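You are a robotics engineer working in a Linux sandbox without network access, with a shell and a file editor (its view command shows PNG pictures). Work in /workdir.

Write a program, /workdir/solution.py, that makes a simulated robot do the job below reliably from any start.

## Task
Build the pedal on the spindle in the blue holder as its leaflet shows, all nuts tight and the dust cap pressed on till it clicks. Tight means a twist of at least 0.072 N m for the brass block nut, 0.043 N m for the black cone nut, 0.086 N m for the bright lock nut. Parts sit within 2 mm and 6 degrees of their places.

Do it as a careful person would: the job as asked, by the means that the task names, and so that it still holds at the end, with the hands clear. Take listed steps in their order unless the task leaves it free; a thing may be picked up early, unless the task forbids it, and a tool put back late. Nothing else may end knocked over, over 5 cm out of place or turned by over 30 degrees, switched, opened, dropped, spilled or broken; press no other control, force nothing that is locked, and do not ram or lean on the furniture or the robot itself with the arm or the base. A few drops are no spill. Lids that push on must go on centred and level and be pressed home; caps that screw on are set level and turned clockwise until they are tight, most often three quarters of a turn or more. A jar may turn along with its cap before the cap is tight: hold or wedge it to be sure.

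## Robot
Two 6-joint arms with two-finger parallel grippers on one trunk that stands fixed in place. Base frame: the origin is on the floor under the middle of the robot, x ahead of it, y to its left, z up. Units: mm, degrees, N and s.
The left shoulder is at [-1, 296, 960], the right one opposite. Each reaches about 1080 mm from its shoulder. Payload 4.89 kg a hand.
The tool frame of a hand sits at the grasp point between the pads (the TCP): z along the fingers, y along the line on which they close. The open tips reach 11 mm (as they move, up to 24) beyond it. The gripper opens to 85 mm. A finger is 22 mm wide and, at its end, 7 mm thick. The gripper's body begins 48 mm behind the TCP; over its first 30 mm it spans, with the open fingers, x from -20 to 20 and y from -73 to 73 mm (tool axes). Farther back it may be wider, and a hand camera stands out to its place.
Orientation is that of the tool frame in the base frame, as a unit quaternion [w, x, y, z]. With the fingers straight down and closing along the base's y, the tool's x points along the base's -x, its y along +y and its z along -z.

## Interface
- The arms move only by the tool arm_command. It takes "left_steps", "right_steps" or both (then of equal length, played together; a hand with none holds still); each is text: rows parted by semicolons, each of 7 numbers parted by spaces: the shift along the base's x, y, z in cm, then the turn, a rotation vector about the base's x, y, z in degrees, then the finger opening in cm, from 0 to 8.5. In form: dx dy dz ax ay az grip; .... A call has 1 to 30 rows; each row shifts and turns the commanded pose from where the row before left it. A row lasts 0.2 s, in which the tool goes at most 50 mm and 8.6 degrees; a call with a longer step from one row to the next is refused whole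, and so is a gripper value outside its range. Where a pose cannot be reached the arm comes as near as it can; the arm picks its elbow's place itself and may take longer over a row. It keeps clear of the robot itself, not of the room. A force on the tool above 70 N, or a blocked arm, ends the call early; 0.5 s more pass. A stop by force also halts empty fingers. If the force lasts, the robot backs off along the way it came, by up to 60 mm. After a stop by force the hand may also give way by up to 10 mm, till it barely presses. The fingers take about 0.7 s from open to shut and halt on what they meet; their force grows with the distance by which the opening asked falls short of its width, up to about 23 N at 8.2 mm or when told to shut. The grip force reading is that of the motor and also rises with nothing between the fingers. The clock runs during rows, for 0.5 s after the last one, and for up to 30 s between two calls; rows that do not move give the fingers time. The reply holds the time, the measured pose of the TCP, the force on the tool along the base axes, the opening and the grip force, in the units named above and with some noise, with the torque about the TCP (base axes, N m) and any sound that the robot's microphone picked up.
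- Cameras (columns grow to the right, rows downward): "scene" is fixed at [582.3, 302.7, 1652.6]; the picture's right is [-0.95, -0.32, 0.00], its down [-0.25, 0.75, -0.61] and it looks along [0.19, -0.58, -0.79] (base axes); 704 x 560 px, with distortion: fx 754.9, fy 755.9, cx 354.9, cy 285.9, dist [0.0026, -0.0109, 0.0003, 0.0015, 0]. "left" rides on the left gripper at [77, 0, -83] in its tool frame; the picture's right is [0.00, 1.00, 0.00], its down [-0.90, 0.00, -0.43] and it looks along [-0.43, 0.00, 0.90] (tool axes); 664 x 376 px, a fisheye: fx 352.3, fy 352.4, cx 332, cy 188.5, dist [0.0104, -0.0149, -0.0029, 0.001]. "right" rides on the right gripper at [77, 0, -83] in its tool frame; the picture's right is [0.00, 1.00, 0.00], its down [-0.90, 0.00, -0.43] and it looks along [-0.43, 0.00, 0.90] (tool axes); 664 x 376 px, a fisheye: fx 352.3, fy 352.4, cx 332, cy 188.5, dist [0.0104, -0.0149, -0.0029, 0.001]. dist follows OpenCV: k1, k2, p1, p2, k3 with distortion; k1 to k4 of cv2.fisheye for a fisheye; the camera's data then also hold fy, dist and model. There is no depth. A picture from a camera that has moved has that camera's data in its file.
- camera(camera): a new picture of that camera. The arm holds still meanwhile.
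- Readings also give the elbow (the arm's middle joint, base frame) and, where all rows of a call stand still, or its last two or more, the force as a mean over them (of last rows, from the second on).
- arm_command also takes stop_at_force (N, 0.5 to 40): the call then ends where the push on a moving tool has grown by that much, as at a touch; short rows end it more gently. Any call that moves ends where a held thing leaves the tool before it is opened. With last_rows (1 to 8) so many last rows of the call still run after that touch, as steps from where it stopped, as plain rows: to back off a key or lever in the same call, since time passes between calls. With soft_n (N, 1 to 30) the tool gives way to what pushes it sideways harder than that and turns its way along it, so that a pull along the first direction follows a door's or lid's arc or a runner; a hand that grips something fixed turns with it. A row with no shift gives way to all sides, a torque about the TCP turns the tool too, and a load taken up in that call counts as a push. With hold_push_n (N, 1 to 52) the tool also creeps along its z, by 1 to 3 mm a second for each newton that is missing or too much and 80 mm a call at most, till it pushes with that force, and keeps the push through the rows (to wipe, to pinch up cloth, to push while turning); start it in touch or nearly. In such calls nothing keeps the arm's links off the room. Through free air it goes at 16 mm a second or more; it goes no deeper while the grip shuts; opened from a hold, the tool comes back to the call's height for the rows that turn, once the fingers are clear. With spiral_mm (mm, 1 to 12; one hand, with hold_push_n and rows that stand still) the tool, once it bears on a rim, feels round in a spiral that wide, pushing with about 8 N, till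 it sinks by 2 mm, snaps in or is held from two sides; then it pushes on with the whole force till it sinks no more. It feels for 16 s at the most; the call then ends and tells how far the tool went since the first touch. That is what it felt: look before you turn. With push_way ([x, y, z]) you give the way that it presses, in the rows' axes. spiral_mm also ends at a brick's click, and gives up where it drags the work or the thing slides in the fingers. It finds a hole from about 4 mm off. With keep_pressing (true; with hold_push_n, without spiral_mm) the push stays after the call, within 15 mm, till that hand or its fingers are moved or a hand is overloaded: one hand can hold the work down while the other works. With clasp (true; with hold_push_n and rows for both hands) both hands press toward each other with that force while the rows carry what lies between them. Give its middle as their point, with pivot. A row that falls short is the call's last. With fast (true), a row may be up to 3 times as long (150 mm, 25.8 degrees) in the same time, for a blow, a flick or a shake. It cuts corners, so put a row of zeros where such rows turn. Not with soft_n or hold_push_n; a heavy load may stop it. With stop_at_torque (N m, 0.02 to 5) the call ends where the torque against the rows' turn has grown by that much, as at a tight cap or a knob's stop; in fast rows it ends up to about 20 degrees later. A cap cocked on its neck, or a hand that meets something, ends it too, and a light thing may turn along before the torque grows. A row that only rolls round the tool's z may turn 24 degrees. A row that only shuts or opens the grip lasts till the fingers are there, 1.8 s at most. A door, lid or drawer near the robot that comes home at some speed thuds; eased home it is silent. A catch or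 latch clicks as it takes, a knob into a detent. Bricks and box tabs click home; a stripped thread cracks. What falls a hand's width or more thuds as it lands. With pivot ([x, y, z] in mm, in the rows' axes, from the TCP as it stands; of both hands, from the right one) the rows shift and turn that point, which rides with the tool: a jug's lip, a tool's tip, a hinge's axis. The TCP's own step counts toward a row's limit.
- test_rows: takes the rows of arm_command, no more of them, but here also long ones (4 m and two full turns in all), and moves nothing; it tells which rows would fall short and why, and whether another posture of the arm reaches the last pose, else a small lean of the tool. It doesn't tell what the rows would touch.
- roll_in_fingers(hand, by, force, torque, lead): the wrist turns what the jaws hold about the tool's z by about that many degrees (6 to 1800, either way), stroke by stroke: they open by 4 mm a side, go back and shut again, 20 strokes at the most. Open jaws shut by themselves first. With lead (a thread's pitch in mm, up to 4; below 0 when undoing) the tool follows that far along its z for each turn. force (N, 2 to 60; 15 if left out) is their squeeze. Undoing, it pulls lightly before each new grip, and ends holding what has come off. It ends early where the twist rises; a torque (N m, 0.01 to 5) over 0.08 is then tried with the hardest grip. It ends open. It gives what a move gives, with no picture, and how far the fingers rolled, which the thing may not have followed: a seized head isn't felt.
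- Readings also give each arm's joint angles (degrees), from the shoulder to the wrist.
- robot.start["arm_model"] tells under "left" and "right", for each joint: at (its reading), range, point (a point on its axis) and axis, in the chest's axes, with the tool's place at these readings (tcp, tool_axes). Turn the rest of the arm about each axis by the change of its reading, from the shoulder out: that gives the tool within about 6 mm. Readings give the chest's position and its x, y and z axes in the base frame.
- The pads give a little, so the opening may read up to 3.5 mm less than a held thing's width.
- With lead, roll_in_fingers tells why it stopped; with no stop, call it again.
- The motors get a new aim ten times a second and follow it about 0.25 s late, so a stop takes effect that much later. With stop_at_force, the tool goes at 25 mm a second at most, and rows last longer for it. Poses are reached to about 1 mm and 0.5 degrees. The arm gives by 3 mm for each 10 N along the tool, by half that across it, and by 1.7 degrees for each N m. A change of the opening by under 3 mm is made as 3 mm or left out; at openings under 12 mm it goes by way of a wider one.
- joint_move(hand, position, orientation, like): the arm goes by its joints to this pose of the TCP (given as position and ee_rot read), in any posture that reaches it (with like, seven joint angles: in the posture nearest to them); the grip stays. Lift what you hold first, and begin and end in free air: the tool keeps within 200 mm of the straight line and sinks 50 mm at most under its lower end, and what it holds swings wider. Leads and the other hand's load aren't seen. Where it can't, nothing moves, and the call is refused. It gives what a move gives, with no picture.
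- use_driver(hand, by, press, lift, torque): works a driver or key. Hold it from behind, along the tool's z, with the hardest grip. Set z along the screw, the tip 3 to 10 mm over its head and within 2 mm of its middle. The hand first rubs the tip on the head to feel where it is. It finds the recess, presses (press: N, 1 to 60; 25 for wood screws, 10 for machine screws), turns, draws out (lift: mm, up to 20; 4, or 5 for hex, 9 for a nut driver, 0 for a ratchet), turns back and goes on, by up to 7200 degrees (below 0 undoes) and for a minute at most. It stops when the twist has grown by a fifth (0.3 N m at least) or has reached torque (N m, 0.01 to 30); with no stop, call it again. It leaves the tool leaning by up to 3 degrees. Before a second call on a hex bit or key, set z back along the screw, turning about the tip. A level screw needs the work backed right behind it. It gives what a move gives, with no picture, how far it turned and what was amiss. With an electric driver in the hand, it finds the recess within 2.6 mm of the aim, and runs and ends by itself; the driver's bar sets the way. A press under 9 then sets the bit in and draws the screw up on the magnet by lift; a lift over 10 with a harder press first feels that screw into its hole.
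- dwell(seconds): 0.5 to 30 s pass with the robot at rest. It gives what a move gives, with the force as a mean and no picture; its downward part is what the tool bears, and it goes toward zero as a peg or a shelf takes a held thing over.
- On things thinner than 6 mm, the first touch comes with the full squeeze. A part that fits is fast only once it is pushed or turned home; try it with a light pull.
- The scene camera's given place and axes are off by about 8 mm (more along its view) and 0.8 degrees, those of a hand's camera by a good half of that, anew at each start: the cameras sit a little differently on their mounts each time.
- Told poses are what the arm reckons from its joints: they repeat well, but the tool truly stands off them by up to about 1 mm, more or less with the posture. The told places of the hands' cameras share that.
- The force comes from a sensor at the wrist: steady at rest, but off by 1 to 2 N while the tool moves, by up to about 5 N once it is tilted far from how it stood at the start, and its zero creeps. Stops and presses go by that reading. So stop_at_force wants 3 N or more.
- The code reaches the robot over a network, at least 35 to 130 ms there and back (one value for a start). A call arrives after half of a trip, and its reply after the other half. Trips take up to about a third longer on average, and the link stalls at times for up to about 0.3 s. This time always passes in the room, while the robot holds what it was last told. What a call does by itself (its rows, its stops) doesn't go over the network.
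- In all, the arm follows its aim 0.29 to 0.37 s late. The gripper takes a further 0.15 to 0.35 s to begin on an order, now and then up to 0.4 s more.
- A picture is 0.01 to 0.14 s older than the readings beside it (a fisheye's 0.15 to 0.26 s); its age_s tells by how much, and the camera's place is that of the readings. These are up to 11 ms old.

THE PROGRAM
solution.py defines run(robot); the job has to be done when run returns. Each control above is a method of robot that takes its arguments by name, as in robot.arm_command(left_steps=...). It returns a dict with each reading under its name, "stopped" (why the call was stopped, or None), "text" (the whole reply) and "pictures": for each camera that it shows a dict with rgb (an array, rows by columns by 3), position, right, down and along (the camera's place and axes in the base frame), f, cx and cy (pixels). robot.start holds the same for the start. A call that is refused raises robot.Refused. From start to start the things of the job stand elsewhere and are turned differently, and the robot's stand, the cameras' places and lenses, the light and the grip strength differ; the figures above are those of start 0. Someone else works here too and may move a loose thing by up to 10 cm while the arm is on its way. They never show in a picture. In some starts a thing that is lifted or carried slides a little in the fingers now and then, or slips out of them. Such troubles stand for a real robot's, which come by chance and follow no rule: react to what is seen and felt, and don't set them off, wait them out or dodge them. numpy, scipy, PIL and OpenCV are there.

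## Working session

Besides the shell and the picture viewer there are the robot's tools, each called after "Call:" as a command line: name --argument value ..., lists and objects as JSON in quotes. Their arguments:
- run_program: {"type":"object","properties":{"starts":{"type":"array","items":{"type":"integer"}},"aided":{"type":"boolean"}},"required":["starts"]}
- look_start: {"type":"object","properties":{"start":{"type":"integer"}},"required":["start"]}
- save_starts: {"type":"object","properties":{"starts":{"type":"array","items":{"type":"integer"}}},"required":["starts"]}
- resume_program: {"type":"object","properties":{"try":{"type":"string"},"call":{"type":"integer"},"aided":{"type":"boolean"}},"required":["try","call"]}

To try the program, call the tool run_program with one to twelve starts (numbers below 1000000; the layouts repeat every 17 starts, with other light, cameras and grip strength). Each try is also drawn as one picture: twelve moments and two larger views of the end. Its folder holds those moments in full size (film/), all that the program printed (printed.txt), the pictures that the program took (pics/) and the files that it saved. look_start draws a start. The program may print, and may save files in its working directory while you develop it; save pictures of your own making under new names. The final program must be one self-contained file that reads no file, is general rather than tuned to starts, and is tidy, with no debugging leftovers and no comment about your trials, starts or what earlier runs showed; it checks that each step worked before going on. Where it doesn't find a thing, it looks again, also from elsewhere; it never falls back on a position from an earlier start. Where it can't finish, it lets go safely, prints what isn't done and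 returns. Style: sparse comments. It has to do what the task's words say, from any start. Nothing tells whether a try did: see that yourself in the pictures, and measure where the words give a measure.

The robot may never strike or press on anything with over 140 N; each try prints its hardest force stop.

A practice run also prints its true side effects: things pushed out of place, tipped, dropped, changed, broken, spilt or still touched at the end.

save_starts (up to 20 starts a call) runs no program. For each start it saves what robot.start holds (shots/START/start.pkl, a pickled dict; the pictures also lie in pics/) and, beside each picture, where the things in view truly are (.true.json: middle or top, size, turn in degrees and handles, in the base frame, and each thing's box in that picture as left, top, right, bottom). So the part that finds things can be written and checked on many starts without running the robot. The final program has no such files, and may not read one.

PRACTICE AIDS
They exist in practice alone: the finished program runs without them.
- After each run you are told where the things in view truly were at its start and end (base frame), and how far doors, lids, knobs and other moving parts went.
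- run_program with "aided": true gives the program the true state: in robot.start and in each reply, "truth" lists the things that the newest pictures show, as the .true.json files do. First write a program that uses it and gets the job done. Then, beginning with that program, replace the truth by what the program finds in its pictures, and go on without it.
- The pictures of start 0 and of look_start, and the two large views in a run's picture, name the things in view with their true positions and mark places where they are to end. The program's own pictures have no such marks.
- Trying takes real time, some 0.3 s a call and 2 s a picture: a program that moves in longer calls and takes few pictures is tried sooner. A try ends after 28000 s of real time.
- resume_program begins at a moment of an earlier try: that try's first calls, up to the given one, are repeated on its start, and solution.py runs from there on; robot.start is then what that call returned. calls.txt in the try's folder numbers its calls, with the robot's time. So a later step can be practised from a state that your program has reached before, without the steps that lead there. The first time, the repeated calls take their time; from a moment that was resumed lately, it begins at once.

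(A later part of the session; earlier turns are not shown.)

Call:
run_program --starts '[17,18,22,25,30,20]'

```text
start 17: the program ran to its end; ended at 1666 s after 984 calls; force stops 0; side effects: none; picture: runs/029_start17/film.png
truly, at the start (base frame, mm): dust seal middle [774.0, -515.0, 759.0], turned -77.0 degrees; ball cage middle [759.0, -452.0, 759.0], turned -77.0 degrees; ball cage middle [867.0, -360.0, 759.0], turned -77.0 degrees; pedal cup middle [835.0, -501.0, 762.0], turned -77.0 degrees; pedal cup middle [821.0, -437.0, 758.0], turned -77.0 degrees; pedal cage frame middle [932.0, -220.0, 790.0], turned -145.0 degrees; chrome barrel middle [769.0, -149.0, 792.0], turned -94.0 degrees; tread block middle [992.0, -8.0, 781.0], turned -93.0 degrees; tread block middle [989.0, -119.0, 762.0], turned -5.0 degrees; outer end plate middle [846.0, -57.0, 759.0], turned -94.0 degrees; spindle washer middle [896.0, -487.0, 758.0], turned -77.0 degrees; brass block nut middle [724.0, -18.0, 761.0], turned -94.0 degrees; brass block nut middle [719.0, -78.0, 761.0], turned -94.0 degrees; black cone nut middle [881.0, -423.0, 761.0], turned -77.0 degrees; bright lock nut middle [957.0, -462.0, 760.0], turned -77.0 degrees; black dust cap middle [717.0, -261.0, 752.0], turned -77.0 degrees
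truly, at the end (base frame, mm): dust seal middle [825.0, -265.0, 772.0], turned -74.0 degrees; pedal cup middle [825.0, -265.0, 779.0], turned -74.0 degrees; pedal cup middle [826.0, -265.0, 860.0], turned -81.0 degrees; pedal cage frame middle [825.0, -265.0, 824.0], turned 87.0 degrees; chrome barrel middle [825.0, -265.0, 820.0], turned -89.0 degrees; tread block middle [826.0, -239.0, 820.0], turned -92.0 degrees; tread block middle [824.0, -291.0, 820.0], turned -92.0 degrees; outer end plate middle [825.0, -265.0, 862.0], turned 88.0 degrees; brass block nut middle [824.0, -291.0, 868.0], turned 23.0 degrees; brass block nut middle [826.0, -239.0, 868.0], turned -108.0 degrees; black cone nut middle [825.0, -265.0, 871.0], turned -90.0 degrees; black dust cap middle [825.0, -265.0, 877.0], turned -77.0 degrees; block board middle [819.0, -90.0, 754.0], turned -94.0 degrees; bearing board middle [852.0, -430.0, 750.0], turned -77.0 degrees
.............................................................................................................................................................................................................................................................................................................................................................................................................................................................................................................................................................................................................................................................................................................................................................................................................................................................................................................................................................................................................................................................................................................................................................................................................................................................................................................................................................................................................................................................................................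................................................................................................................................................................................................................................................................................................................................................................................................................................................................................................................................................................................................................................................................................................................................................................................................................................................................................................................................................................................................................................................................................
DONE cpu 92 real 2183

start 18: the program ran to its end; ended at 1552 s after 927 calls; force stops 0; side effects: none; picture: runs/029_start18/film.png
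truly, at the start (base frame, mm): dust seal middle [460.0, -609.0, 759.0], turned -95.0 degrees; ball cage middle [466.0, -544.0, 759.0], turned -95.0 degrees; ball cage middle [595.0, -490.0, 759.0], turned -95.0 degrees; pedal cup middle [523.0, -614.0, 762.0], turned -95.0 degrees; pedal cup middle [528.0, -549.0, 758.0], turned -95.0 degrees; pedal cage frame middle [744.0, -386.0, 790.0], turned -127.0 degrees; chrome barrel middle [635.0, -255.0, 792.0], turned -98.0 degrees; tread block middle [835.0, -397.0, 781.0], turned -145.0 degrees; tread block middle [729.0, -364.0, 754.0], turned -37.0 degrees; outer end plate middle [718.0, -169.0, 759.0], turned -98.0 degrees; spindle washer middle [585.0, -619.0, 758.0], turned -95.0 degrees; brass block nut middle [598.0, -121.0, 761.0], turned -98.0 degrees; brass block nut middle [590.0, -181.0, 761.0], turned -98.0 degrees; black cone nut middle [590.0, -554.0, 761.0], turned -95.0 degrees; bright lock nut middle [651.0, -614.0, 760.0], turned -95.0 degrees; black dust cap middle [678.0, -140.0, 761.0], turned 67.0 degrees
truly, at the end (base frame, mm): dust seal middle [675.0, -365.0, 772.0], turned -107.0 degrees; ball cage middle [675.0, -365.0, 776.0], turned -91.0 degrees; ball cage middle [675.0, -365.0, 863.0], turned -90.0 degrees; pedal cup middle [675.0, -365.0, 779.0], turned -91.0 degrees; pedal cup middle [675.0, -365.0, 860.0], turned -85.0 degrees; pedal cage frame middle [675.0, -364.0, 824.0], turned 90.0 degrees; chrome barrel middle [675.0, -365.0, 820.0], turned -104.0 degrees; tread block middle [675.0, -390.0, 820.0], turned -93.0 degrees; tread block middle [674.0, -338.0, 820.0], turned 90.0 degrees; outer end plate middle [675.0, -364.0, 862.0], turned -89.0 degrees; spindle washer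 middle [675.0, -365.0, 876.0], turned -116.0 degrees; brass block nut middle [675.0, -338.0, 868.0], turned 76.0 degrees; brass block nut middle [675.0, -390.0, 868.0], turned -108.0 degrees; black cone nut middle [675.0, -365.0, 871.0], turned -90.0 degrees; bright lock nut middle [675.0, -365.0, 880.0], turned -80.0 degrees; black dust cap middle [675.0, -365.0, 877.0], turned 68.0 degrees
....................................................................................................................................................................................................................................................................................................................................................................................................................................................................................................................................................................................................................................................................................................................................................................................................................................................................................................................................................................................................................................................................................................................................................................................................................................................................................................................................................................................................................................................................................................................................................................................................................................................................................................................................................................................................................................................................................................................................................................................................................................................................................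........................................................................................................................................................................................................................................................................................................................................................................................................................................................................................
DONE cpu 103 real 2375

start 22: the program ran to its end; ended at 1731 s after 992 calls; force stops 0; side effects: none; picture: runs/029_start22/film.png
truly, at the start (base frame, mm): dust seal middle [621.0, -572.0, 759.0], turned -90.0 degrees; ball cage middle [621.0, -507.0, 759.0], turned -90.0 degrees; ball cage middle [746.0, -443.0, 759.0], turned -90.0 degrees; pedal cup middle [684.0, -572.0, 762.0], turned -90.0 degrees; pedal cup middle [684.0, -507.0, 758.0], turned -90.0 degrees; pedal cage frame middle [849.0, -161.0, 770.0], turned -85.0 degrees; chrome barrel middle [623.0, -195.0, 792.0], turned -91.0 degrees; tread block middle [600.0, -244.0, 751.0], turned -9.0 degrees; tread block middle [844.0, -254.0, 781.0], turned 152.0 degrees; outer end plate middle [696.0, -100.0, 759.0], turned -91.0 degrees; spindle washer middle [746.0, -573.0, 758.0], turned -90.0 degrees; brass block nut middle [571.0, -67.0, 761.0], turned -91.0 degrees; brass block nut middle [570.0, -127.0, 761.0], turned -91.0 degrees; black cone nut middle [746.0, -508.0, 761.0], turned -90.0 degrees; bright lock nut middle [811.0, -563.0, 760.0], turned -90.0 degrees; black dust cap middle [573.0, -362.0, 752.0], turned -161.0 degrees
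truly, at the end (base frame, mm): dust seal middle [675.0, -315.0, 772.0], turned -98.0 degrees; ball cage middle [675.0, -315.0, 776.0], turned -91.0 degrees; pedal cup middle [675.0, -315.0, 779.0], turned -107.0 degrees; pedal cup middle [675.0, -315.0, 860.0], turned -94.0 degrees; pedal cage frame middle [675.0, -315.0, 824.0], turned -93.0 degrees; chrome barrel middle [675.0, -315.0, 820.0], turned -91.0 degrees; tread block middle [674.0, -341.0, 820.0], turned 86.0 degrees; tread block middle [677.0, -289.0, 820.0], turned 87.0 degrees; outer end plate middle [676.0, -315.0, 862.0], turned -93.0 degrees; brass block nut middle [677.0, -289.0, 868.0], turned -158.0 degrees; brass block nut middle [674.0, -341.0, 868.0], turned -107.0 degrees; black cone nut middle [675.0, -315.0, 871.0], turned -90.0 degrees; black dust cap middle [675.0, -315.0, 877.0], turned -162.0 degrees; block board middle [670.0, -134.0, 754.0], turned -91.0 degrees; bearing board middle [716.0, -507.0, 750.0], turned -90.0 degrees; worn pulley middle [600.0, 245.0, 761.0], turned -90.0 degrees
.........................................................................................................................................................................................................................................................................................................................................................................................................................................................................................................................................................................................................................................................................................................................................................................................................................................................................................................................................................................................................................................................................................................................................................................................................................................................................................................................................................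....................................................................................................................................................................................................................................................................................................................................................................................................................................................................................................................................................................................................................................................................................................................................................................................................................................................................................................................................................................................................................................................................................................................................................................................................................
DONE cpu 96 real 2292

start 25: the program ran to its end; ended at 1656 s after 952 calls; force stops 0; side effects: none; picture: runs/029_start25/film.png
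truly, at the start (base frame, mm): dust seal middle [634.0, -627.0, 759.0], turned -77.0 degrees; ball cage middle [619.0, -563.0, 759.0], turned -77.0 degrees; ball cage middle [726.0, -472.0, 759.0], turned -77.0 degrees; pedal cup middle [695.0, -613.0, 762.0], turned -77.0 degrees; pedal cup middle [680.0, -549.0, 758.0], turned -77.0 degrees; pedal cage frame middle [679.0, -301.0, 764.0], turned -128.0 degrees; chrome barrel middle [701.0, -246.0, 792.0], turned -90.0 degrees; tread block middle [837.0, -318.0, 781.0], turned -170.0 degrees; tread block middle [936.0, -104.0, 752.0], turned -81.0 degrees; outer end plate middle [772.0, -150.0, 759.0], turned -90.0 degrees; spindle washer middle [755.0, -599.0, 758.0], turned -77.0 degrees; brass block nut middle [647.0, -119.0, 761.0], turned -90.0 degrees; brass block nut middle [646.0, -179.0, 761.0], turned -90.0 degrees; black cone nut middle [741.0, -535.0, 761.0], turned -77.0 degrees; bright lock nut middle [816.0, -575.0, 760.0], turned -77.0 degrees; black dust cap middle [770.0, -274.0, 761.0], turned -164.0 degrees
truly, at the end (base frame, mm): dust seal middle [725.0, -365.0, 772.0], turned -73.0 degrees; ball cage middle [725.0, -365.0, 776.0], turned -53.0 degrees; pedal cup middle [725.0, -365.0, 779.0], turned -80.0 degrees; pedal cup middle [725.0, -365.0, 860.0], turned -75.0 degrees; pedal cage frame middle [725.0, -365.0, 824.0], turned 87.0 degrees; chrome barrel middle [725.0, -365.0, 820.0], turned -93.0 degrees; tread block middle [726.0, -340.0, 820.0], turned -91.0 degrees; tread block middle [724.0, -391.0, 820.0], turned 88.0 degrees; outer end plate middle [725.0, -365.0, 862.0], turned -93.0 degrees; brass block nut middle [727.0, -339.0, 868.0], turned 60.0 degrees; brass block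 nut middle [724.0, -391.0, 868.0], turned -108.0 degrees; black cone nut middle [725.0, -365.0, 871.0], turned -90.0 degrees; bright lock nut middle [725.0, -365.0, 880.0], turned -75.0 degrees; black dust cap middle [725.0, -365.0, 878.0], turned -164.0 degrees; bearing board middle [711.0, -542.0, 750.0], turned -77.0 degrees; block board middle [746.0, -185.0, 754.0], turned -90.0 degrees
....................................................................................................................................................................................................................................................................................................................................................................................................................................................................................................................................................................................................................................................................................................................................................................................................................................................................................................................................................................................................................................................................................................................................................................................................................................................................................................................................................................................................................................................................................................................................................................................................................................................................................................................................................................................................................................................................................................................................................................................................................................................................................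........................................................................................................................................................................................................................................................................................................................................................................................................................................................................................
DONE cpu 102 real 2255

start 30: the program ran to its end; ended at 1791 s after 1088 calls; force stops 0; side effects: none; picture: runs/029_start30/film.png
truly, at the start (base frame, mm): dust seal middle [517.0, -509.0, 759.0], turned -92.0 degrees; ball cage middle [519.0, -444.0, 759.0], turned -92.0 degrees; ball cage middle [646.0, -382.0, 759.0], turned -92.0 degrees; pedal cup middle [580.0, -510.0, 762.0], turned -92.0 degrees; pedal cup middle [582.0, -446.0, 758.0], turned -92.0 degrees; pedal cage frame middle [837.0, -91.0, 753.0], turned -102.0 degrees; chrome barrel middle [627.0, -153.0, 792.0], turned -85.0 degrees; tread block middle [460.0, -10.0, 781.0], turned -80.0 degrees; tread block middle [488.0, -146.0, 752.0], turned 75.0 degrees; outer end plate middle [688.0, -50.0, 759.0], turned -85.0 degrees; spindle washer middle [642.0, -512.0, 758.0], turned -92.0 degrees; brass block nut middle [561.0, -31.0, 761.0], turned -85.0 degrees; brass block nut middle [567.0, -91.0, 761.0], turned -85.0 degrees; black cone nut middle [644.0, -447.0, 761.0], turned -92.0 degrees; bright lock nut middle [708.0, -504.0, 760.0], turned -92.0 degrees; black dust cap middle [760.0, -276.0, 752.0], turned 125.0 degrees
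truly, at the end (base frame, mm): dust seal middle [625.0, -265.0, 772.0], turned -90.0 degrees; ball cage middle [625.0, -265.0, 776.0], turned -91.0 degrees; ball cage middle [626.0, -265.0, 863.0], turned -24.0 degrees; pedal cup middle [625.0, -264.0, 779.0], turned -105.0 degrees; pedal cup middle [625.0, -264.0, 860.0], turned -92.0 degrees; pedal cage frame middle [625.0, -265.0, 824.0], turned -93.0 degrees; chrome barrel middle [625.0, -264.0, 820.0], turned -95.0 degrees; tread block middle [626.0, -239.0, 820.0], turned -92.0 degrees; tread block middle [624.0, -291.0, 820.0], turned 87.0 degrees; outer end plate middle [625.0, -265.0, 862.0], turned -93.0 degrees; spindle washer middle [625.0, -265.0, 876.0], turned -101.0 degrees; brass block nut middle [627.0, -239.0, 868.0], turned 66.0 degrees; brass block nut middle [624.0, -291.0, 868.0], turned -108.0 degrees; black cone nut middle [625.0, -265.0, 871.0], turned -90.0 degrees; bright lock nut middle [625.0, -265.0, 880.0], turned -85.0 degrees; black dust cap middle [625.0, -265.0, 877.0], turned 125.0 degrees
......................................................................................................................................................................................................................................................................................................................................................................................................................................................................................................................................................................................................................................................................................................................................................................................................................................................................................................................................................................................................................................................................................................................................................................................................................................................................................................................................................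.......................................................................................................................................................................................................................................................................................................................................................................................................................................................................................................................................................................................................................................................................................................................................................................................................................................................................................................................................................................................................................................................................................................................................................................................................................
DONE cpu 94 real 2372

start 20: the program ran to its end; ended at 1492 s after 914 calls; force stops 0; side effects: none; picture: runs/029_start20/film.png
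truly, at the start (base frame, mm): dust seal middle [664.0, -631.0, 759.0], turned -92.0 degrees; ball cage middle [665.0, -566.0, 759.0], turned -92.0 degrees; ball cage middle [792.0, -504.0, 759.0], turned -92.0 degrees; pedal cup middle [727.0, -632.0, 762.0], turned -92.0 degrees; pedal cup middle [728.0, -567.0, 758.0], turned -92.0 degrees; pedal cage frame middle [858.0, -327.0, 790.0], turned 125.0 degrees; chrome barrel middle [729.0, -250.0, 792.0], turned -90.0 degrees; tread block middle [559.0, -463.0, 781.0], turned 144.0 degrees; tread block middle [854.0, -103.0, 790.0], turned 98.0 degrees; outer end plate middle [798.0, -153.0, 759.0], turned -90.0 degrees; spindle washer middle [789.0, -634.0, 758.0], turned -92.0 degrees; brass block nut middle [673.0, -123.0, 761.0], turned -90.0 degrees; brass block nut middle [673.0, -183.0, 761.0], turned -90.0 degrees; black cone nut middle [790.0, -569.0, 761.0], turned -92.0 degrees; bright lock nut middle [854.0, -626.0, 760.0], turned -92.0 degrees; black dust cap middle [599.0, -368.0, 752.0], turned 92.0 degrees
truly, at the end (base frame, mm): dust seal middle [725.0, -365.0, 772.0], turned -92.0 degrees; ball cage middle [725.0, -365.0, 776.0], turned -91.0 degrees; pedal cup middle [725.0, -365.0, 779.0], turned -92.0 degrees; pedal cup middle [725.0, -365.0, 860.0], turned -86.0 degrees; pedal cage frame middle [726.0, -366.0, 824.0], turned 87.0 degrees; chrome barrel middle [725.0, -365.0, 820.0], turned -87.0 degrees; tread block middle [727.0, -340.0, 820.0], turned 89.0 degrees; tread block middle [724.0, -391.0, 820.0], turned 87.0 degrees; outer end plate middle [725.0, -366.0, 862.0], turned -93.0 degrees; brass block nut middle [727.0, -340.0, 868.0], turned 80.0 degrees; brass block nut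 middle [725.0, -392.0, 868.0], turned -113.0 degrees; black cone nut middle [725.0, -365.0, 871.0], turned -89.0 degrees; bright lock nut middle [725.0, -365.0, 880.0], turned -86.0 degrees; black dust cap middle [726.0, -365.0, 878.0], turned 92.0 degrees; block board middle [773.0, -188.0, 754.0], turned -90.0 degrees; bearing board middle [760.0, -568.0, 750.0], turned -92.0 degrees
..........................................................................................................................................................................................................................................................................................................................................................................................................................................................................................................................................................................................................................................................................................................................................................................................................................................................................................................................................................................................................................................................................................................................................................................................................................................................................................................................................................................................................................................................................................................................................................................................................................................................................................................................................................................................................................................................................................................................................................................................................................................................................................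...................................................................................................................................................................................................................................................................................................................................................................................................................................................................................
DONE cpu 65 real 2344
```

```bash
cd /workdir; for d in runs/029_*; do echo "## $d"; grep -n "Trying\|!!\|square\|drag\|may not\|lies\|set \|found\|dropped" $d/printed.txt | cut -c1-170; done
```

```text
## runs/029_start17
9:  !! 86 ['the right forearm leant on something, up to 32 N', 'stopped in row 3 (right hand): the arm was blocked (forearm on something outside); the commanded pose is n
10:Trying again: the arm was stopped on its way
11:  !! 87 ['the right forearm leant on something, up to 8 N']
12:  !! 88 ['the right forearm leant on something, up to 5 N']
15:  !! 97 ['the right forearm leant on something, up to 66 N', 'hardest press of base, trunk or arm so far: 58 N', 'stopped in row 13 (right hand): the arm was blocked; 
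16:Trying again: the arm was stopped on its way
17:  !! 98 ['the right forearm leant on something, up to 35 N', 'hardest press of base, trunk or arm so far: 58 N']
18:  !! 99 ['the right forearm leant on something, up to 14 N', 'hardest press of base, trunk or arm so far: 58 N']
19:  !! 100 ['hardest press of base, trunk or arm so far: 58 N']
20:  !! 101 ['hardest press of base, trunk or arm so far: 58 N']
21:  !! 102 ['hardest press of base, trunk or arm so far: 58 N']
22:  !! 104 ['hardest press of base, trunk or arm so far: 58 N']
23:  !! 105 ['hardest press of base, trunk or arm so far: 58 N']
26:  !! 107 ['hardest press of base, trunk or arm so far: 58 N']
27:  !! 108 ['the right forearm leant on something, up to 66 N', 'hardest press of base, trunk or arm so far: 60 N', 'stopped in row 13 (right hand): the arm was blocked 
28:Trying again: the arm was stopped on its way
29:  !! 109 ['the right forearm leant on something, up to 33 N', 'hardest press of base, trunk or arm so far: 60 N']
30:  !! 110 ['the right forearm leant on something, up to 24 N', 'hardest press of base, trunk or arm so far: 60 N']
34:  !! 111 ['hardest press of base, trunk or arm so far: 60 N']
35:  !! 112 ['hardest press of base, trunk or arm so far: 60 N']
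36:  !! 113 ['hardest press of base, trunk or arm so far: 60 N']
38:  !! 115 ['hardest press of base, trunk or arm so far: 60 N']
39:  !! 116 ['hardest press of base, trunk or arm so far: 60 N']
40:  !! 117 ['hardest press of base, trunk or arm so far: 60 N']
41:  !! 118 ['hardest press of base, trunk or arm so far: 60 N']
42:  !! 119 ['hardest press of base, trunk or arm so far: 60 N']
44:  !! 120 ['hardest press of base, trunk or arm so far: 60 N']
45:  !! 121 ['hardest press of base, trunk or arm so far: 60 N']
46:  !! 122 ['hardest press of base, trunk or arm so far: 60 N']
47:  !! 123 ['hardest press of base, trunk or arm so far: 60 N']
50:  !! 125 ['hardest press of base, trunk or arm so far: 60 N']
51:  !! 126 ['hardest press of base, trunk or arm so far: 60 N']
52:  !! 127 ['hardest press of base, trunk or arm so far: 60 N']
53:  !! 128 ['hardest press of base, trunk or arm so far: 60 N']
54:  !! 129 ['hardest press of base, trunk or arm so far: 60 N']
56:  !! 130 ['hardest press of base, trunk or arm so far: 60 N']
57:  !! 132 ['hardest press of base, trunk or arm so far: 60 N']
58:  !! 133 ['hardest press of base, trunk or arm so far: 60 N']
59:  !! 134 ['hardest press of base, trunk or arm so far: 60 N']
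60:  !! 135 ['hardest press of base, trunk or arm so far: 60 N']
61:  !! 136 ['hardest press of base, trunk or arm so far: 60 N']
62:  !! 137 ['hardest press of base, trunk or arm so far: 60 N']
64:  !! 138 ['hardest press of base, trunk or arm so far: 60 N']
65:  !! 139 ['hardest press of base, trunk or arm so far: 60 N']
66:  !! 140 ['hardest press of base, trunk or arm so far: 60 N']
70:  !! 141 ['hardest press of base, trunk or arm so far: 60 N']
71:  !! 142 ['hardest press of base, trunk or arm so far: 60 N']
72:  !! 143 ['hardest press of base, trunk or arm so far: 60 N']
74:  !! 145 ['hardest press of base, trunk or arm so far: 60 N']
75:  !! 146 ['hardest press of base, trunk or arm so far: 60 N']
76:  !! 147 ['hardest press of base, trunk or arm so far: 60 N']
77:  !! 148 ['hardest press of base, trunk or arm so far: 60 N']
78:  !! 149 ['hardest press of base, trunk or arm so far: 60 N']
80:  !! 150 ['hardest press of base, trunk or arm so far: 60 N']
81:  !! 151 ['hardest press of base, trunk or arm so far: 60 N']
82:  !! 152 ['hardest press of base, trunk or arm so far: 60 N']
83:  !! 153 ['hardest press of base, trunk or arm so far: 60 N']
86:  !! 155 ['hardest press of base, trunk or arm so far: 60 N']
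87:  !! 156 ['hardest press of base, trunk or arm so far: 60 N']
88:  !! 157 ['hardest press of base, trunk or arm so far: 60 N']
89:  !! 158 ['hardest press of base, trunk or arm so far: 60 N']
90:  !! 159 ['hardest press of base, trunk or arm so far: 60 N']
92:  !! 160 ['hardest press of base, trunk or arm so far: 60 N']
93:  !! 162 ['hardest press of base, trunk or arm so far: 60 N']
94:  !! 163 ['hardest press of base, trunk or arm so far: 60 N']
95:  !! 164 ['hardest press of base, trunk or arm so far: 60 N']
96:  !! 165 ['hardest press of base, trunk or arm so far: 60 N']
97:  !! 166 ['hardest press of base, trunk or arm so far: 60 N']
98:  !! 167 ['hardest press of base, trunk or arm so far: 60 N']
100:  !! 168 ['hardest press of base, trunk or arm so far: 60 N']
101:  !! 169 ['hardest press of base, trunk or arm so far: 60 N']
102:  !! 170 ['hardest press of base, trunk or arm so far: 60 N']
106:  !! 171 ['hardest press of base, trunk or arm so far: 60 N']
107:  !! 172 ['hardest press of base, trunk or arm so far: 60 N']
108:  !! 173 ['hardest press of base, trunk or arm so far: 60 N']
110:  !! 175 ['hardest press of base, trunk or arm so far: 60 N']
111:  !! 176 ['hardest press of base, trunk or arm so far: 60 N']
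112:  !! 177 ['hardest press of base, trunk or arm so far: 60 N']
113:  !! 178 ['hardest press of base, trunk or arm so far: 60 N']
114:  !! 179 ['hardest press of base, trunk or arm so far: 60 N']
116:  !! 180 ['hardest press of base, trunk or arm so far: 60 N']
117:  !! 181 ['hardest press of base, trunk or arm so far: 60 N']
118:  !! 182 ['hardest press of base, trunk or arm so far: 60 N']
119:  !! 183 ['hardest press of base, trunk or arm so far: 60 N']
122:  !! 185 ['hardest press of base, trunk or arm so far: 60 N']
123:  !! 186 ['hardest press of base, trunk or arm so far: 60 N']
124:  !! 187 ['hardest press of base, trunk or arm so far: 60 N']
125:  !! 188 ['hardest press of base, trunk or arm so far: 60 N']
126:  !! 189 ['hardest press of base, trunk or arm so far: 60 N']
128:  !! 190 ['hardest press of base, trunk or arm so far: 60 N']
129:  !! 192 ['hardest press of base, trunk or arm so far: 60 N']
130:  !! 193 ['hardest press of base, trunk or arm so far: 60 N']
131:  !! 194 ['hardest press of base, trunk or arm so far: 60 N']
132:  !! 195 ['hardest press of base, trunk or arm so far: 60 N']
133:  !! 196 ['hardest press of base, trunk or arm so far: 60 N']
134:  !! 197 ['hardest press of base, trunk or arm so far: 60 N']
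136:  !! 198 ['hardest press of base, trunk or arm so far: 60 N']
137:  !! 199 ['hardest press of base, trunk or arm so far: 60 N']
138:  !! 200 ['hardest press of base, trunk or arm so far: 60 N']
141:  !! 201 ['hardest press of base, trunk or arm so far: 60 N']
142:  !! 202 ['hardest press of base, trunk or arm so far: 60 N']
143:  !! 203 ['hardest press of base, trunk or arm so far: 60 N']
144:  !! 205 ['hardest press of base, trunk or arm so far: 60 N']
145:  !! 206 ['hardest press of base, trunk or arm so far: 60 N']
148:  !! 208 ['hardest press of base, trunk or arm so far: 60 N']
149:  !! 209 ['hardest press of base, trunk or arm so far: 60 N']
150:  !! 210 ['hardest press of base, trunk or arm so far: 60 N']
152:  !! 212 ['hardest press of base, trunk or arm so far: 60 N']
153:  !! 213 ['hardest press of base, trunk or arm so far: 60 N']
154:  !! 214 ['hardest press of base, trunk or arm so far: 60 N']
155:  !! 215 ['hardest press of base, trunk or arm so far: 60 N']
156:  !! 216 ['hardest press of base, trunk or arm so far: 60 N']
158:  !! 217 ['hardest press of base, trunk or arm so far: 60 N']
159:  !! 218 ['hardest press of base, trunk or arm so far: 60 N']
160:  !! 219 ['hardest press of base, trunk or arm so far: 60 N']
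161:  !! 220 ['hardest press of base, trunk or arm so far: 60 N']
164:  !! 222 ['hardest press of base, trunk or arm so far: 60 N']
165:  !! 223 ['hardest press of base, trunk or arm so far: 60 N']
166:  !! 224 ['hardest press of base, trunk or arm so far: 60 N']
167:  !! 225 ['hardest press of base, trunk or arm so far: 60 N']
168:  !! 226 ['hardest press of base, trunk or arm so far: 60 N']
170:  !! 227 ['hardest press of base, trunk or arm so far: 60 N']
171:  !! 229 ['hardest press of base, trunk or arm so far: 60 N']
172:  !! 230 ['hardest press of base, trunk or arm so far: 60 N']
173:  !! 231 ['hardest press of base, trunk or arm so far: 60 N']
174:  !! 232 ['hardest press of base, trunk or arm so far: 60 N']
175:  !! 233 ['hardest press of base, trunk or arm so far: 60 N']
176:  !! 235 ['hardest press of base, trunk or arm so far: 60 N']
177:  !! 236 ['hardest press of base, trunk or arm so far: 60 N']
182:  !! 238 ['hardest press of base, trunk or arm so far: 60 N']
183:  !! 239 ['hardest press of base, trunk or arm so far: 60 N']
184:  !! 240 ['hardest press of base, trunk or arm so far: 60 N']
186:  !! 242 ['hardest press of base, trunk or arm so far: 60 N']
187:  !! 243 ['hardest press of base, trunk or arm so far: 60 N']
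188:  !! 244 ['hardest press of base, trunk or arm so far: 60 N']
189:  !! 245 ['hardest press of base, trunk or arm so far: 60 N']
190:  !! 246 ['hardest press of base, trunk or arm so far: 60 N']
192:  !! 247 ['hardest press of base, trunk or arm so far: 60 N']
193:  !! 248 ['hardest press of base, trunk or arm so far: 60 N']
194:  !! 249 ['hardest press of base, trunk or arm so far: 60 N']
195:  !! 250 ['hardest press of base, trunk or arm so far: 60 N']
198:  !! 252 ['hardest press of base, trunk or arm so far: 60 N']
199:  !! 253 ['hardest press of base, trunk or arm so far: 60 N']
200:  !! 254 ['hardest press of base, trunk or arm so far: 60 N']
201:  !! 255 ['hardest press of base, trunk or arm so far: 60 N']
202:  !! 256 ['hardest press of base, trunk or arm so far: 60 N']
204:  !! 257 ['hardest press of base, trunk or arm so far: 60 N']
205:  !! 259 ['hardest press of base, trunk or arm so far: 60 N']
206:  !! 260 ['hardest press of base, trunk or arm so far: 60 N']
207:  !! 261 ['hardest press of base, trunk or arm so far: 60 N']
208:  !! 262 ['hardest press of base, trunk or arm so far: 60 N']
209:  !! 263 ['hardest press of base, trunk or arm so far: 60 N']
210:  !! 265 ['hardest press of base, trunk or arm so far: 60 N']
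211:  !! 266 ['hardest press of base, trunk or arm so far: 60 N']
215:  !! 268 ['hardest press of base, trunk or arm so far: 60 N']
216:  !! 269 ['hardest press of base, trunk or arm so far: 60 N']
217:  !! 271 ['hardest press of base, trunk or arm so far: 60 N']
218:  !! 272 ['hardest press of base, trunk or arm so far: 60 N']
221:  !! 274 ['hardest press of base, trunk or arm so far: 60 N']
222:  !! 275 ['hardest press of base, trunk or arm so far: 60 N']
223:  !! 276 ['hardest press of base, trunk or arm so far: 60 N']
225:  !! 278 ['hardest press of base, trunk or arm so far: 60 N']
226:  !! 279 ['hardest press of base, trunk or arm so far: 60 N']
227:  !! 280 ['hardest press of base, trunk or arm so far: 60 N']
228:  !! 281 ['hardest press of base, trunk or arm so far: 60 N']
229:  !! 282 ['hardest press of base, trunk or arm so far: 60 N']
231:  !! 283 ['hardest press of base, trunk or arm so far: 60 N']
232:  !! 284 ['hardest press of base, trunk or arm so far: 60 N']
233:  !! 285 ['hardest press of base, trunk or arm so far: 60 N']
234:  !! 286 ['hardest press of base, trunk or arm so far: 60 N']
237:  !! 288 ['hardest press of base, trunk or arm so far: 60 N']
238:  !! 289 ['hardest press of base, trunk or arm so far: 60 N']
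241:  !! 291 ['hardest press of base, trunk or arm so far: 60 N']
242:  !! 292 ['hardest press of base, trunk or arm so far: 60 N']
243:  !! 293 ['hardest press of base, trunk or arm so far: 60 N']
244:  !! 294 ['hardest press of base, trunk or arm so far: 60 N']
245:  !! 295 ['hardest press of base, trunk or arm so far: 60 N']
247:  !! 296 ['hardest press of base, trunk or arm so far: 60 N']
248:  !! 298 ['hardest press of base, trunk or arm so far: 60 N']
249:  !! 299 ['hardest press of base, trunk or arm so far: 60 N']
250:  !! 300 ['hardest press of base, trunk or arm so far: 60 N']
251:  !! 301 ['hardest press of base, trunk or arm so far: 60 N']
252:  !! 302 ['hardest press of base, trunk or arm so far: 60 N']
253:  !! 304 ['hardest press of base, trunk or arm so far: 60 N']
254:  !! 305 ['hardest press of base, trunk or arm so far: 60 N']
258:  !! 307 ['hardest press of base, trunk or arm so far: 60 N']
259:  !! 308 ['hardest press of base, trunk or arm so far: 60 N']
260:  !! 310 ['hardest press of base, trunk or arm so far: 60 N']
261:  !! 311 ['hardest press of base, trunk or arm so far: 60 N']
265:  !! 313 ['hardest press of base, trunk or arm so far: 60 N']
266:  !! 314 ['hardest press of base, trunk or arm so far: 60 N']
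267:  !! 315 ['hardest press of base, trunk or arm so far: 60 N']
269:  !! 317 ['hardest press of base, trunk or arm so far: 60 N']
270:  !! 318 ['hardest press of base, trunk or arm so far: 60 N']
271:  !! 319 ['hardest press of base, trunk or arm so far: 60 N']
272:  !! 320 ['hardest press of base, trunk or arm so far: 60 N']
273:  !! 321 ['hardest press of base, trunk or arm so far: 60 N']
275:  !! 322 ['hardest press of base, trunk or arm so far: 60 N']
276:  !! 323 ['hardest press of base, trunk or arm so far: 60 N']
277:  !! 324 ['hardest press of base, trunk or arm so far: 60 N']
278:  !! 325 ['hardest press of base, trunk or arm so far: 60 N']
280:  !! 327 ['hardest press of base, trunk or arm so far: 60 N']
281:  !! 328 ['hardest press of base, trunk or arm so far: 60 N']
282:  set True [-0.04 -0.15  0.45] tilt 0.0 0.0
283:  !! 329 ['hardest press of base, trunk or arm so far: 60 N']
284:  !! 330 ['hardest press of base, trunk or arm so far: 60 N']
285:  !! 331 ['hardest press of base, trunk or arm so far: 60 N']
286:  !! 332 ['hardest press of base, trunk or arm so far: 60 N']
287:  !! 333 ['hardest press of base, trunk or arm so far: 60 N']
288:  !! 335 ['hardest press of base, trunk or arm so far: 60 N']
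289:  !! 336 ['hardest press of base, trunk or arm so far: 60 N']
292:  !! 338 ['hardest press of base, trunk or arm so far: 60 N']
293:  !! 339 ['hardest press of base, trunk or arm so far: 60 N']
294:  !! 340 ['hardest press of base, trunk or arm so far: 60 N']
296:  !! 342 ['hardest press of base, trunk or arm so far: 60 N']
297:  !! 343 ['hardest press of base, trunk or arm so far: 60 N']
298:  !! 344 ['hardest press of base, trunk or arm so far: 60 N']
299:  !! 345 ['hardest press of base, trunk or arm so far: 60 N']
300:  !! 346 ['hardest press of base, trunk or arm so far: 60 N']
302:  !! 347 ['hardest press of base, trunk or arm so far: 60 N']
303:  !! 348 ['hardest press of base, trunk or arm so far: 60 N']
< truncated lines 224-1361 >
... base, trunk or arm so far: 73 N']
719:  !! 842 ['hardest press of base, trunk or arm so far: 73 N']
721:  !! 843 ['hardest press of base, trunk or arm so far: 73 N']
722:  !! 844 ['hardest press of base, trunk or arm so far: 73 N']
723:  !! 845 ['hardest press of base, trunk or arm so far: 73 N']
724:  !! 846 ['hardest press of base, trunk or arm so far: 73 N']
725:  !! 847 ['hardest press of base, trunk or arm so far: 73 N']
726:  !! 848 ['hardest press of base, trunk or arm so far: 73 N']
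727:  !! 849 ['hardest press of base, trunk or arm so far: 73 N']
729:  !! 850 ['hardest press of base, trunk or arm so far: 73 N']
730:  !! 851 ['hardest press of base, trunk or arm so far: 73 N']
731:  !! 852 ['hardest press of base, trunk or arm so far: 73 N']
732:  !! 853 ['hardest press of base, trunk or arm so far: 73 N']
734:  !! 855 ['hardest press of base, trunk or arm so far: 73 N']
735:  !! 856 ['hardest press of base, trunk or arm so far: 73 N']
736:  !! 857 ['hardest press of base, trunk or arm so far: 73 N']
737:  !! 858 ['hardest press of base, trunk or arm so far: 73 N']
738:  !! 859 ['hardest press of base, trunk or arm so far: 73 N']
740:  !! 860 ['hardest press of base, trunk or arm so far: 73 N']
741:  !! 861 ['hardest press of base, trunk or arm so far: 73 N']
742:  !! 862 ['hardest press of base, trunk or arm so far: 73 N']
743:  !! 863 ['hardest press of base, trunk or arm so far: 73 N']
744:  !! 864 ['hardest press of base, trunk or arm so far: 73 N']
745:  !! 865 ['hardest press of base, trunk or arm so far: 73 N']
746:  !! 866 ['hardest press of base, trunk or arm so far: 73 N']
748:  !! 867 ['hardest press of base, trunk or arm so far: 73 N']
749:  !! 868 ['hardest press of base, trunk or arm so far: 73 N']
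750:  !! 869 ['hardest press of base, trunk or arm so far: 73 N']
751:  !! 870 ['hardest press of base, trunk or arm so far: 73 N']
753:  !! 872 ['hardest press of base, trunk or arm so far: 73 N']
754:  !! 873 ['hardest press of base, trunk or arm so far: 73 N']
755:  !! 874 ['hardest press of base, trunk or arm so far: 73 N']
756:  !! 875 ['hardest press of base, trunk or arm so far: 73 N']
757:  !! 876 ['hardest press of base, trunk or arm so far: 73 N']
758:  !! 877 ['hardest press of base, trunk or arm so far: 73 N']
759:  !! 878 ['hardest press of base, trunk or arm so far: 73 N']
760:  !! 879 ['hardest press of base, trunk or arm so far: 73 N']
761:  !! 880 ['hardest press of base, trunk or arm so far: 73 N']
762:  !! 881 ['hardest press of base, trunk or arm so far: 73 N']
765:  !! 882 ['hardest press of base, trunk or arm so far: 73 N']
766:  !! 883 ['hardest press of base, trunk or arm so far: 73 N']
770:  !! 884 ['hardest press of base, trunk or arm so far: 73 N']
771:  !! 885 ['hardest press of base, trunk or arm so far: 73 N']
772:  !! 886 ['hardest press of base, trunk or arm so far: 73 N']
774:  !! 888 ['hardest press of base, trunk or arm so far: 73 N']
775:  !! 889 ['hardest press of base, trunk or arm so far: 73 N']
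776:  !! 890 ['hardest press of base, trunk or arm so far: 73 N']
777:  !! 891 ['hardest press of base, trunk or arm so far: 73 N']
778:  !! 892 ['hardest press of base, trunk or arm so far: 73 N']
780:  !! 893 ['hardest press of base, trunk or arm so far: 73 N']
781:  !! 894 ['hardest press of base, trunk or arm so far: 73 N']
782:  !! 895 ['hardest press of base, trunk or arm so far: 73 N']
783:  !! 896 ['hardest press of base, trunk or arm so far: 73 N']
786:  !! 898 ['hardest press of base, trunk or arm so far: 73 N']
787:  !! 899 ['hardest press of base, trunk or arm so far: 73 N']
788:  !! 900 ['hardest press of base, trunk or arm so far: 73 N']
789:  !! 901 ['hardest press of base, trunk or arm so far: 73 N']
791:  !! 902 ['hardest press of base, trunk or arm so far: 73 N']
792:  !! 904 ['hardest press of base, trunk or arm so far: 73 N']
793:  !! 905 ['hardest press of base, trunk or arm so far: 73 N']
794:  !! 906 ['hardest press of base, trunk or arm so far: 73 N']
795:  !! 907 ['hardest press of base, trunk or arm so far: 73 N']
796:  !! 908 ['hardest press of base, trunk or arm so far: 73 N']
797:  !! 909 ['hardest press of base, trunk or arm so far: 73 N']
799:  !! 910 ['hardest press of base, trunk or arm so far: 73 N']
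800:  !! 911 ['hardest press of base, trunk or arm so far: 73 N']
801:  !! 912 ['hardest press of base, trunk or arm so far: 73 N']
805:  !! 913 ['hardest press of base, trunk or arm so far: 73 N']
806:  !! 914 ['hardest press of base, trunk or arm so far: 73 N']
807:  !! 915 ['hardest press of base, trunk or arm so far: 73 N']
809:  !! 917 ['hardest press of base, trunk or arm so far: 73 N']
810:  !! 918 ['hardest press of base, trunk or arm so far: 73 N']
811:  !! 919 ['hardest press of base, trunk or arm so far: 73 N']
812:  !! 920 ['hardest press of base, trunk or arm so far: 73 N']
813:  !! 921 ['hardest press of base, trunk or arm so far: 73 N']
815:  !! 922 ['hardest press of base, trunk or arm so far: 73 N']
816:  !! 923 ['hardest press of base, trunk or arm so far: 73 N']
817:  !! 924 ['hardest press of base, trunk or arm so far: 73 N']
818:  !! 925 ['hardest press of base, trunk or arm so far: 73 N']
821:  !! 927 ['hardest press of base, trunk or arm so far: 73 N']
822:  !! 928 ['hardest press of base, trunk or arm so far: 73 N']
823:  !! 929 ['hardest press of base, trunk or arm so far: 73 N']
825:  !! 930 ['hardest press of base, trunk or arm so far: 73 N']
826:  !! 931 ['hardest press of base, trunk or arm so far: 73 N']
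827:  !! 932 ['hardest press of base, trunk or arm so far: 73 N']
828:  !! 933 ['hardest press of base, trunk or arm so far: 73 N']
830:  !! 934 ['hardest press of base, trunk or arm so far: 73 N']
831:  !! 936 ['hardest press of base, trunk or arm so far: 73 N']
832:  !! 937 ['hardest press of base, trunk or arm so far: 73 N']
833:  !! 938 ['hardest press of base, trunk or arm so far: 73 N']
834:  !! 939 ['hardest press of base, trunk or arm so far: 73 N']
836:  !! 941 ['hardest press of base, trunk or arm so far: 73 N']
837:  !! 942 ['hardest press of base, trunk or arm so far: 73 N']
838:  !! 943 ['hardest press of base, trunk or arm so far: 73 N']
839:  !! 944 ['hardest press of base, trunk or arm so far: 73 N']
841:  !! 945 ['hardest press of base, trunk or arm so far: 73 N']
842:  !! 946 ['hardest press of base, trunk or arm so far: 73 N']
843:  !! 947 ['hardest press of base, trunk or arm so far: 73 N']
844:  !! 948 ['hardest press of base, trunk or arm so far: 73 N']
846:  !! 950 ['hardest press of base, trunk or arm so far: 73 N']
847:  !! 951 ['hardest press of base, trunk or arm so far: 73 N']
848:  !! 952 ['hardest press of base, trunk or arm so far: 73 N']
849:  !! 953 ['hardest press of base, trunk or arm so far: 73 N']
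851:  !! 954 ['hardest press of base, trunk or arm so far: 73 N']
852:  !! 955 ['hardest press of base, trunk or arm so far: 73 N']
853:  !! 956 ['hardest press of base, trunk or arm so far: 73 N']
854:  !! 957 ['hardest press of base, trunk or arm so far: 73 N']
855:  !! 958 ['hardest press of base, trunk or arm so far: 73 N']
857:  !! 959 ['hardest press of base, trunk or arm so far: 73 N']
858:  !! 960 ['hardest press of base, trunk or arm so far: 73 N']
859:  !! 961 ['hardest press of base, trunk or arm so far: 73 N']
860:  !! 962 ['hardest press of base, trunk or arm so far: 73 N']
862:  !! 964 ['hardest press of base, trunk or arm so far: 73 N']
863:  !! 965 ['hardest press of base, trunk or arm so far: 73 N']
864:  !! 966 ['hardest press of base, trunk or arm so far: 73 N']
865:  !! 967 ['hardest press of base, trunk or arm so far: 73 N']
867:  !! 968 ['hardest press of base, trunk or arm so far: 73 N']
868:  !! 969 ['hardest press of base, trunk or arm so far: 73 N']
869:  !! 970 ['hardest press of base, trunk or arm so far: 73 N']
870:  !! 971 ['hardest press of base, trunk or arm so far: 73 N']
871:  !! 972 ['hardest press of base, trunk or arm so far: 73 N']
873:  !! 973 ['hardest press of base, trunk or arm so far: 73 N']
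874:  !! 974 ['hardest press of base, trunk or arm so far: 73 N']
875:  !! 975 ['hardest press of base, trunk or arm so far: 73 N']
876:  !! 976 ['hardest press of base, trunk or arm so far: 73 N']
877:  !! 977 ['hardest press of base, trunk or arm so far: 73 N']
878:  !! 978 ['hardest press of base, trunk or arm so far: 73 N']
880:  !! 979 ['hardest press of base, trunk or arm so far: 73 N']
881:  !! 980 ['hardest press of base, trunk or arm so far: 73 N']
882:  !! 981 ['hardest press of base, trunk or arm so far: 73 N']
883:  !! 982 ['hardest press of base, trunk or arm so far: 73 N']
885:  !! 984 ['hardest press of base, trunk or arm so far: 73 N']
886:  !! 985 ['hardest press of base, trunk or arm so far: 73 N']
887:  !! 986 ['hardest press of base, trunk or arm so far: 73 N']
888:  !! 987 ['hardest press of base, trunk or arm so far: 73 N']
889:  !! 988 ['hardest press of base, trunk or arm so far: 73 N']
891:  !! 989 ['hardest press of base, trunk or arm so far: 73 N']
892:  !! 990 ['hardest press of base, trunk or arm so far: 73 N']
893:  !! 991 ['hardest press of base, trunk or arm so far: 73 N']
894:  !! 992 ['hardest press of base, trunk or arm so far: 73 N']
896:  !! 994 ['hardest press of base, trunk or arm so far: 73 N']
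897:  !! 995 ['hardest press of base, trunk or arm so far: 73 N']
898:  !! 996 ['hardest press of base, trunk or arm so far: 73 N']
899:  !! 997 ['hardest press of base, trunk or arm so far: 73 N']
900:  !! 998 ['hardest press of base, trunk or arm so far: 73 N']
901:  !! 999 ['hardest press of base, trunk or arm so far: 73 N']
902:  !! 1000 ['hardest press of base, trunk or arm so far: 73 N']
903:  !! 1001 ['hardest press of base, trunk or arm so far: 73 N']
904:  !! 1002 ['hardest press of base, trunk or arm so far: 73 N']
905:  !! 1003 ['hardest press of base, trunk or arm so far: 73 N']
906:  !! 1004 ['hardest press of base, trunk or arm so far: 73 N']
907:  !! 1005 ['hardest press of base, trunk or arm so far: 73 N']
908:  !! 1006 ['hardest press of base, trunk or arm so far: 73 N']
911:  !! 1007 ['hardest press of base, trunk or arm so far: 73 N']
912:  !! 1008 ['hardest press of base, trunk or arm so far: 73 N']
913:  !! 1009 ['hardest press of base, trunk or arm so far: 73 N']
914:  !! 1010 ['hardest press of base, trunk or arm so far: 73 N']
916:  !! 1012 ['hardest press of base, trunk or arm so far: 73 N']
917:  !! 1013 ['hardest press of base, trunk or arm so far: 73 N']
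918:  !! 1014 ['hardest press of base, trunk or arm so far: 73 N']
919:  !! 1015 ['hardest press of base, trunk or arm so far: 73 N']
920:  !! 1016 ['hardest press of base, trunk or arm so far: 73 N']
921:  !! 1017 ['hardest press of base, trunk or arm so far: 73 N']
922:  !! 1018 ['hardest press of base, trunk or arm so far: 73 N']
923:  !! 1019 ['hardest press of base, trunk or arm so far: 73 N']
924:  !! 1020 ['hardest press of base, trunk or arm so far: 73 N']
925:  !! 1021 ['hardest press of base, trunk or arm so far: 73 N']
926:  !! 1022 ['hardest press of base, trunk or arm so far: 73 N']
927:  !! 1023 ['hardest press of base, trunk or arm so far: 73 N']
928:  !! 1024 ['hardest press of base, trunk or arm so far: 73 N']
931:  !! 1025 ['hardest press of base, trunk or arm so far: 73 N']
932:  !! 1026 ['hardest press of base, trunk or arm so far: 73 N']
933:  !! 1027 ['hardest press of base, trunk or arm so far: 73 N']
934:  !! 1028 ['hardest press of base, trunk or arm so far: 73 N']
936:  !! 1030 ['hardest press of base, trunk or arm so far: 73 N']
937:  !! 1031 ['hardest press of base, trunk or arm so far: 73 N']
938:  !! 1032 ['hardest press of base, trunk or arm so far: 73 N']
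939:  !! 1033 ['hardest press of base, trunk or arm so far: 73 N']
940:  !! 1034 ['hardest press of base, trunk or arm so far: 73 N']
941:  !! 1035 ['hardest press of base, trunk or arm so far: 73 N']
942:  !! 1036 ['hardest press of base, trunk or arm so far: 73 N']
943:  !! 1037 ['hardest press of base, trunk or arm so far: 73 N']
944:  !! 1038 ['hardest press of base, trunk or arm so far: 73 N']
945:  !! 1039 ['hardest press of base, trunk or arm so far: 73 N']
948:  !! 1040 ['hardest press of base, trunk or arm so far: 73 N']
949:  !! 1041 ['hardest press of base, trunk or arm so far: 73 N']
952:  !! 1042 ['hardest press of base, trunk or arm so far: 73 N']
953:  !! 1043 ['hardest press of base, trunk or arm so far: 73 N']
954:  !! 1044 ['hardest press of base, trunk or arm so far: 73 N']
955:  !! 1046 ['hardest press of base, trunk or arm so far: 73 N']
956:  !! 1047 ['hardest press of base, trunk or arm so far: 73 N']
959:  !! 1049 ['hardest press of base, trunk or arm so far: 73 N']
960:  !! 1050 ['hardest press of base, trunk or arm so far: 73 N']
961:  !! 1051 ['hardest press of base, trunk or arm so far: 73 N']
963:  !! 1053 ['hardest press of base, trunk or arm so far: 73 N']
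964:  !! 1054 ['hardest press of base, trunk or arm so far: 73 N']
965:  !! 1055 ['hardest press of base, trunk or arm so far: 73 N']
966:  !! 1056 ['hardest press of base, trunk or arm so far: 73 N']
967:  !! 1057 ['hardest press of base, trunk or arm so far: 73 N']
969:  !! 1058 ['hardest press of base, trunk or arm so far: 73 N']
970:  !! 1059 ['hardest press of base, trunk or arm so far: 73 N']
971:  !! 1060 ['hardest press of base, trunk or arm so far: 73 N']
972:  !! 1061 ['hardest press of base, trunk or arm so far: 73 N']
975:  !! 1063 ['hardest press of base, trunk or arm so far: 73 N']
976:  !! 1064 ['hardest press of base, trunk or arm so far: 73 N']
977:  !! 1065 ['hardest press of base, trunk or arm so far: 73 N']
978:  !! 1066 ['hardest press of base, trunk or arm so far: 73 N']
980:  !! 1067 ['hardest press of base, trunk or arm so far: 73 N']
981:  !! 1069 ['hardest press of base, trunk or arm so far: 73 N']
982:  !! 1070 ['hardest press of base, trunk or arm so far: 73 N']
983:  !! 1071 ['hardest press of base, trunk or arm so far: 73 N']
984:  !! 1072 ['hardest press of base, trunk or arm so far: 73 N']
985:  !! 1073 ['hardest press of base, trunk or arm so far: 73 N']
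986:  !! 1074 ['hardest press of base, trunk or arm so far: 73 N']
987:  !! 1075 ['hardest press of base, trunk or arm so far: 73 N']
989:  !! 1076 ['hardest press of base, trunk or arm so far: 73 N']
991:  !! 1077 ['hardest press of base, trunk or arm so far: 73 N']
993:  !! 1078 ['heard: snap', 'hardest press of base, trunk or arm so far: 73 N']
995:  !! 1079 ['hardest press of base, trunk or arm so far: 73 N']
996:  !! 1080 ['hardest press of base, trunk or arm so far: 73 N']
997:  !! 1081 ['hardest press of base, trunk or arm so far: 73 N']
998:  !! 1082 ['hardest press of base, trunk or arm so far: 73 N']
999:  !! 1084 ['hardest press of base, trunk or arm so far: 73 N']
1000:  !! 1085 ['hardest press of base, trunk or arm so far: 73 N']
1003:  !! 1087 ['hardest press of base, trunk or arm so far: 73 N']
1004:  !! 1088 ['hardest press of base, trunk or arm so far: 73 N']
```

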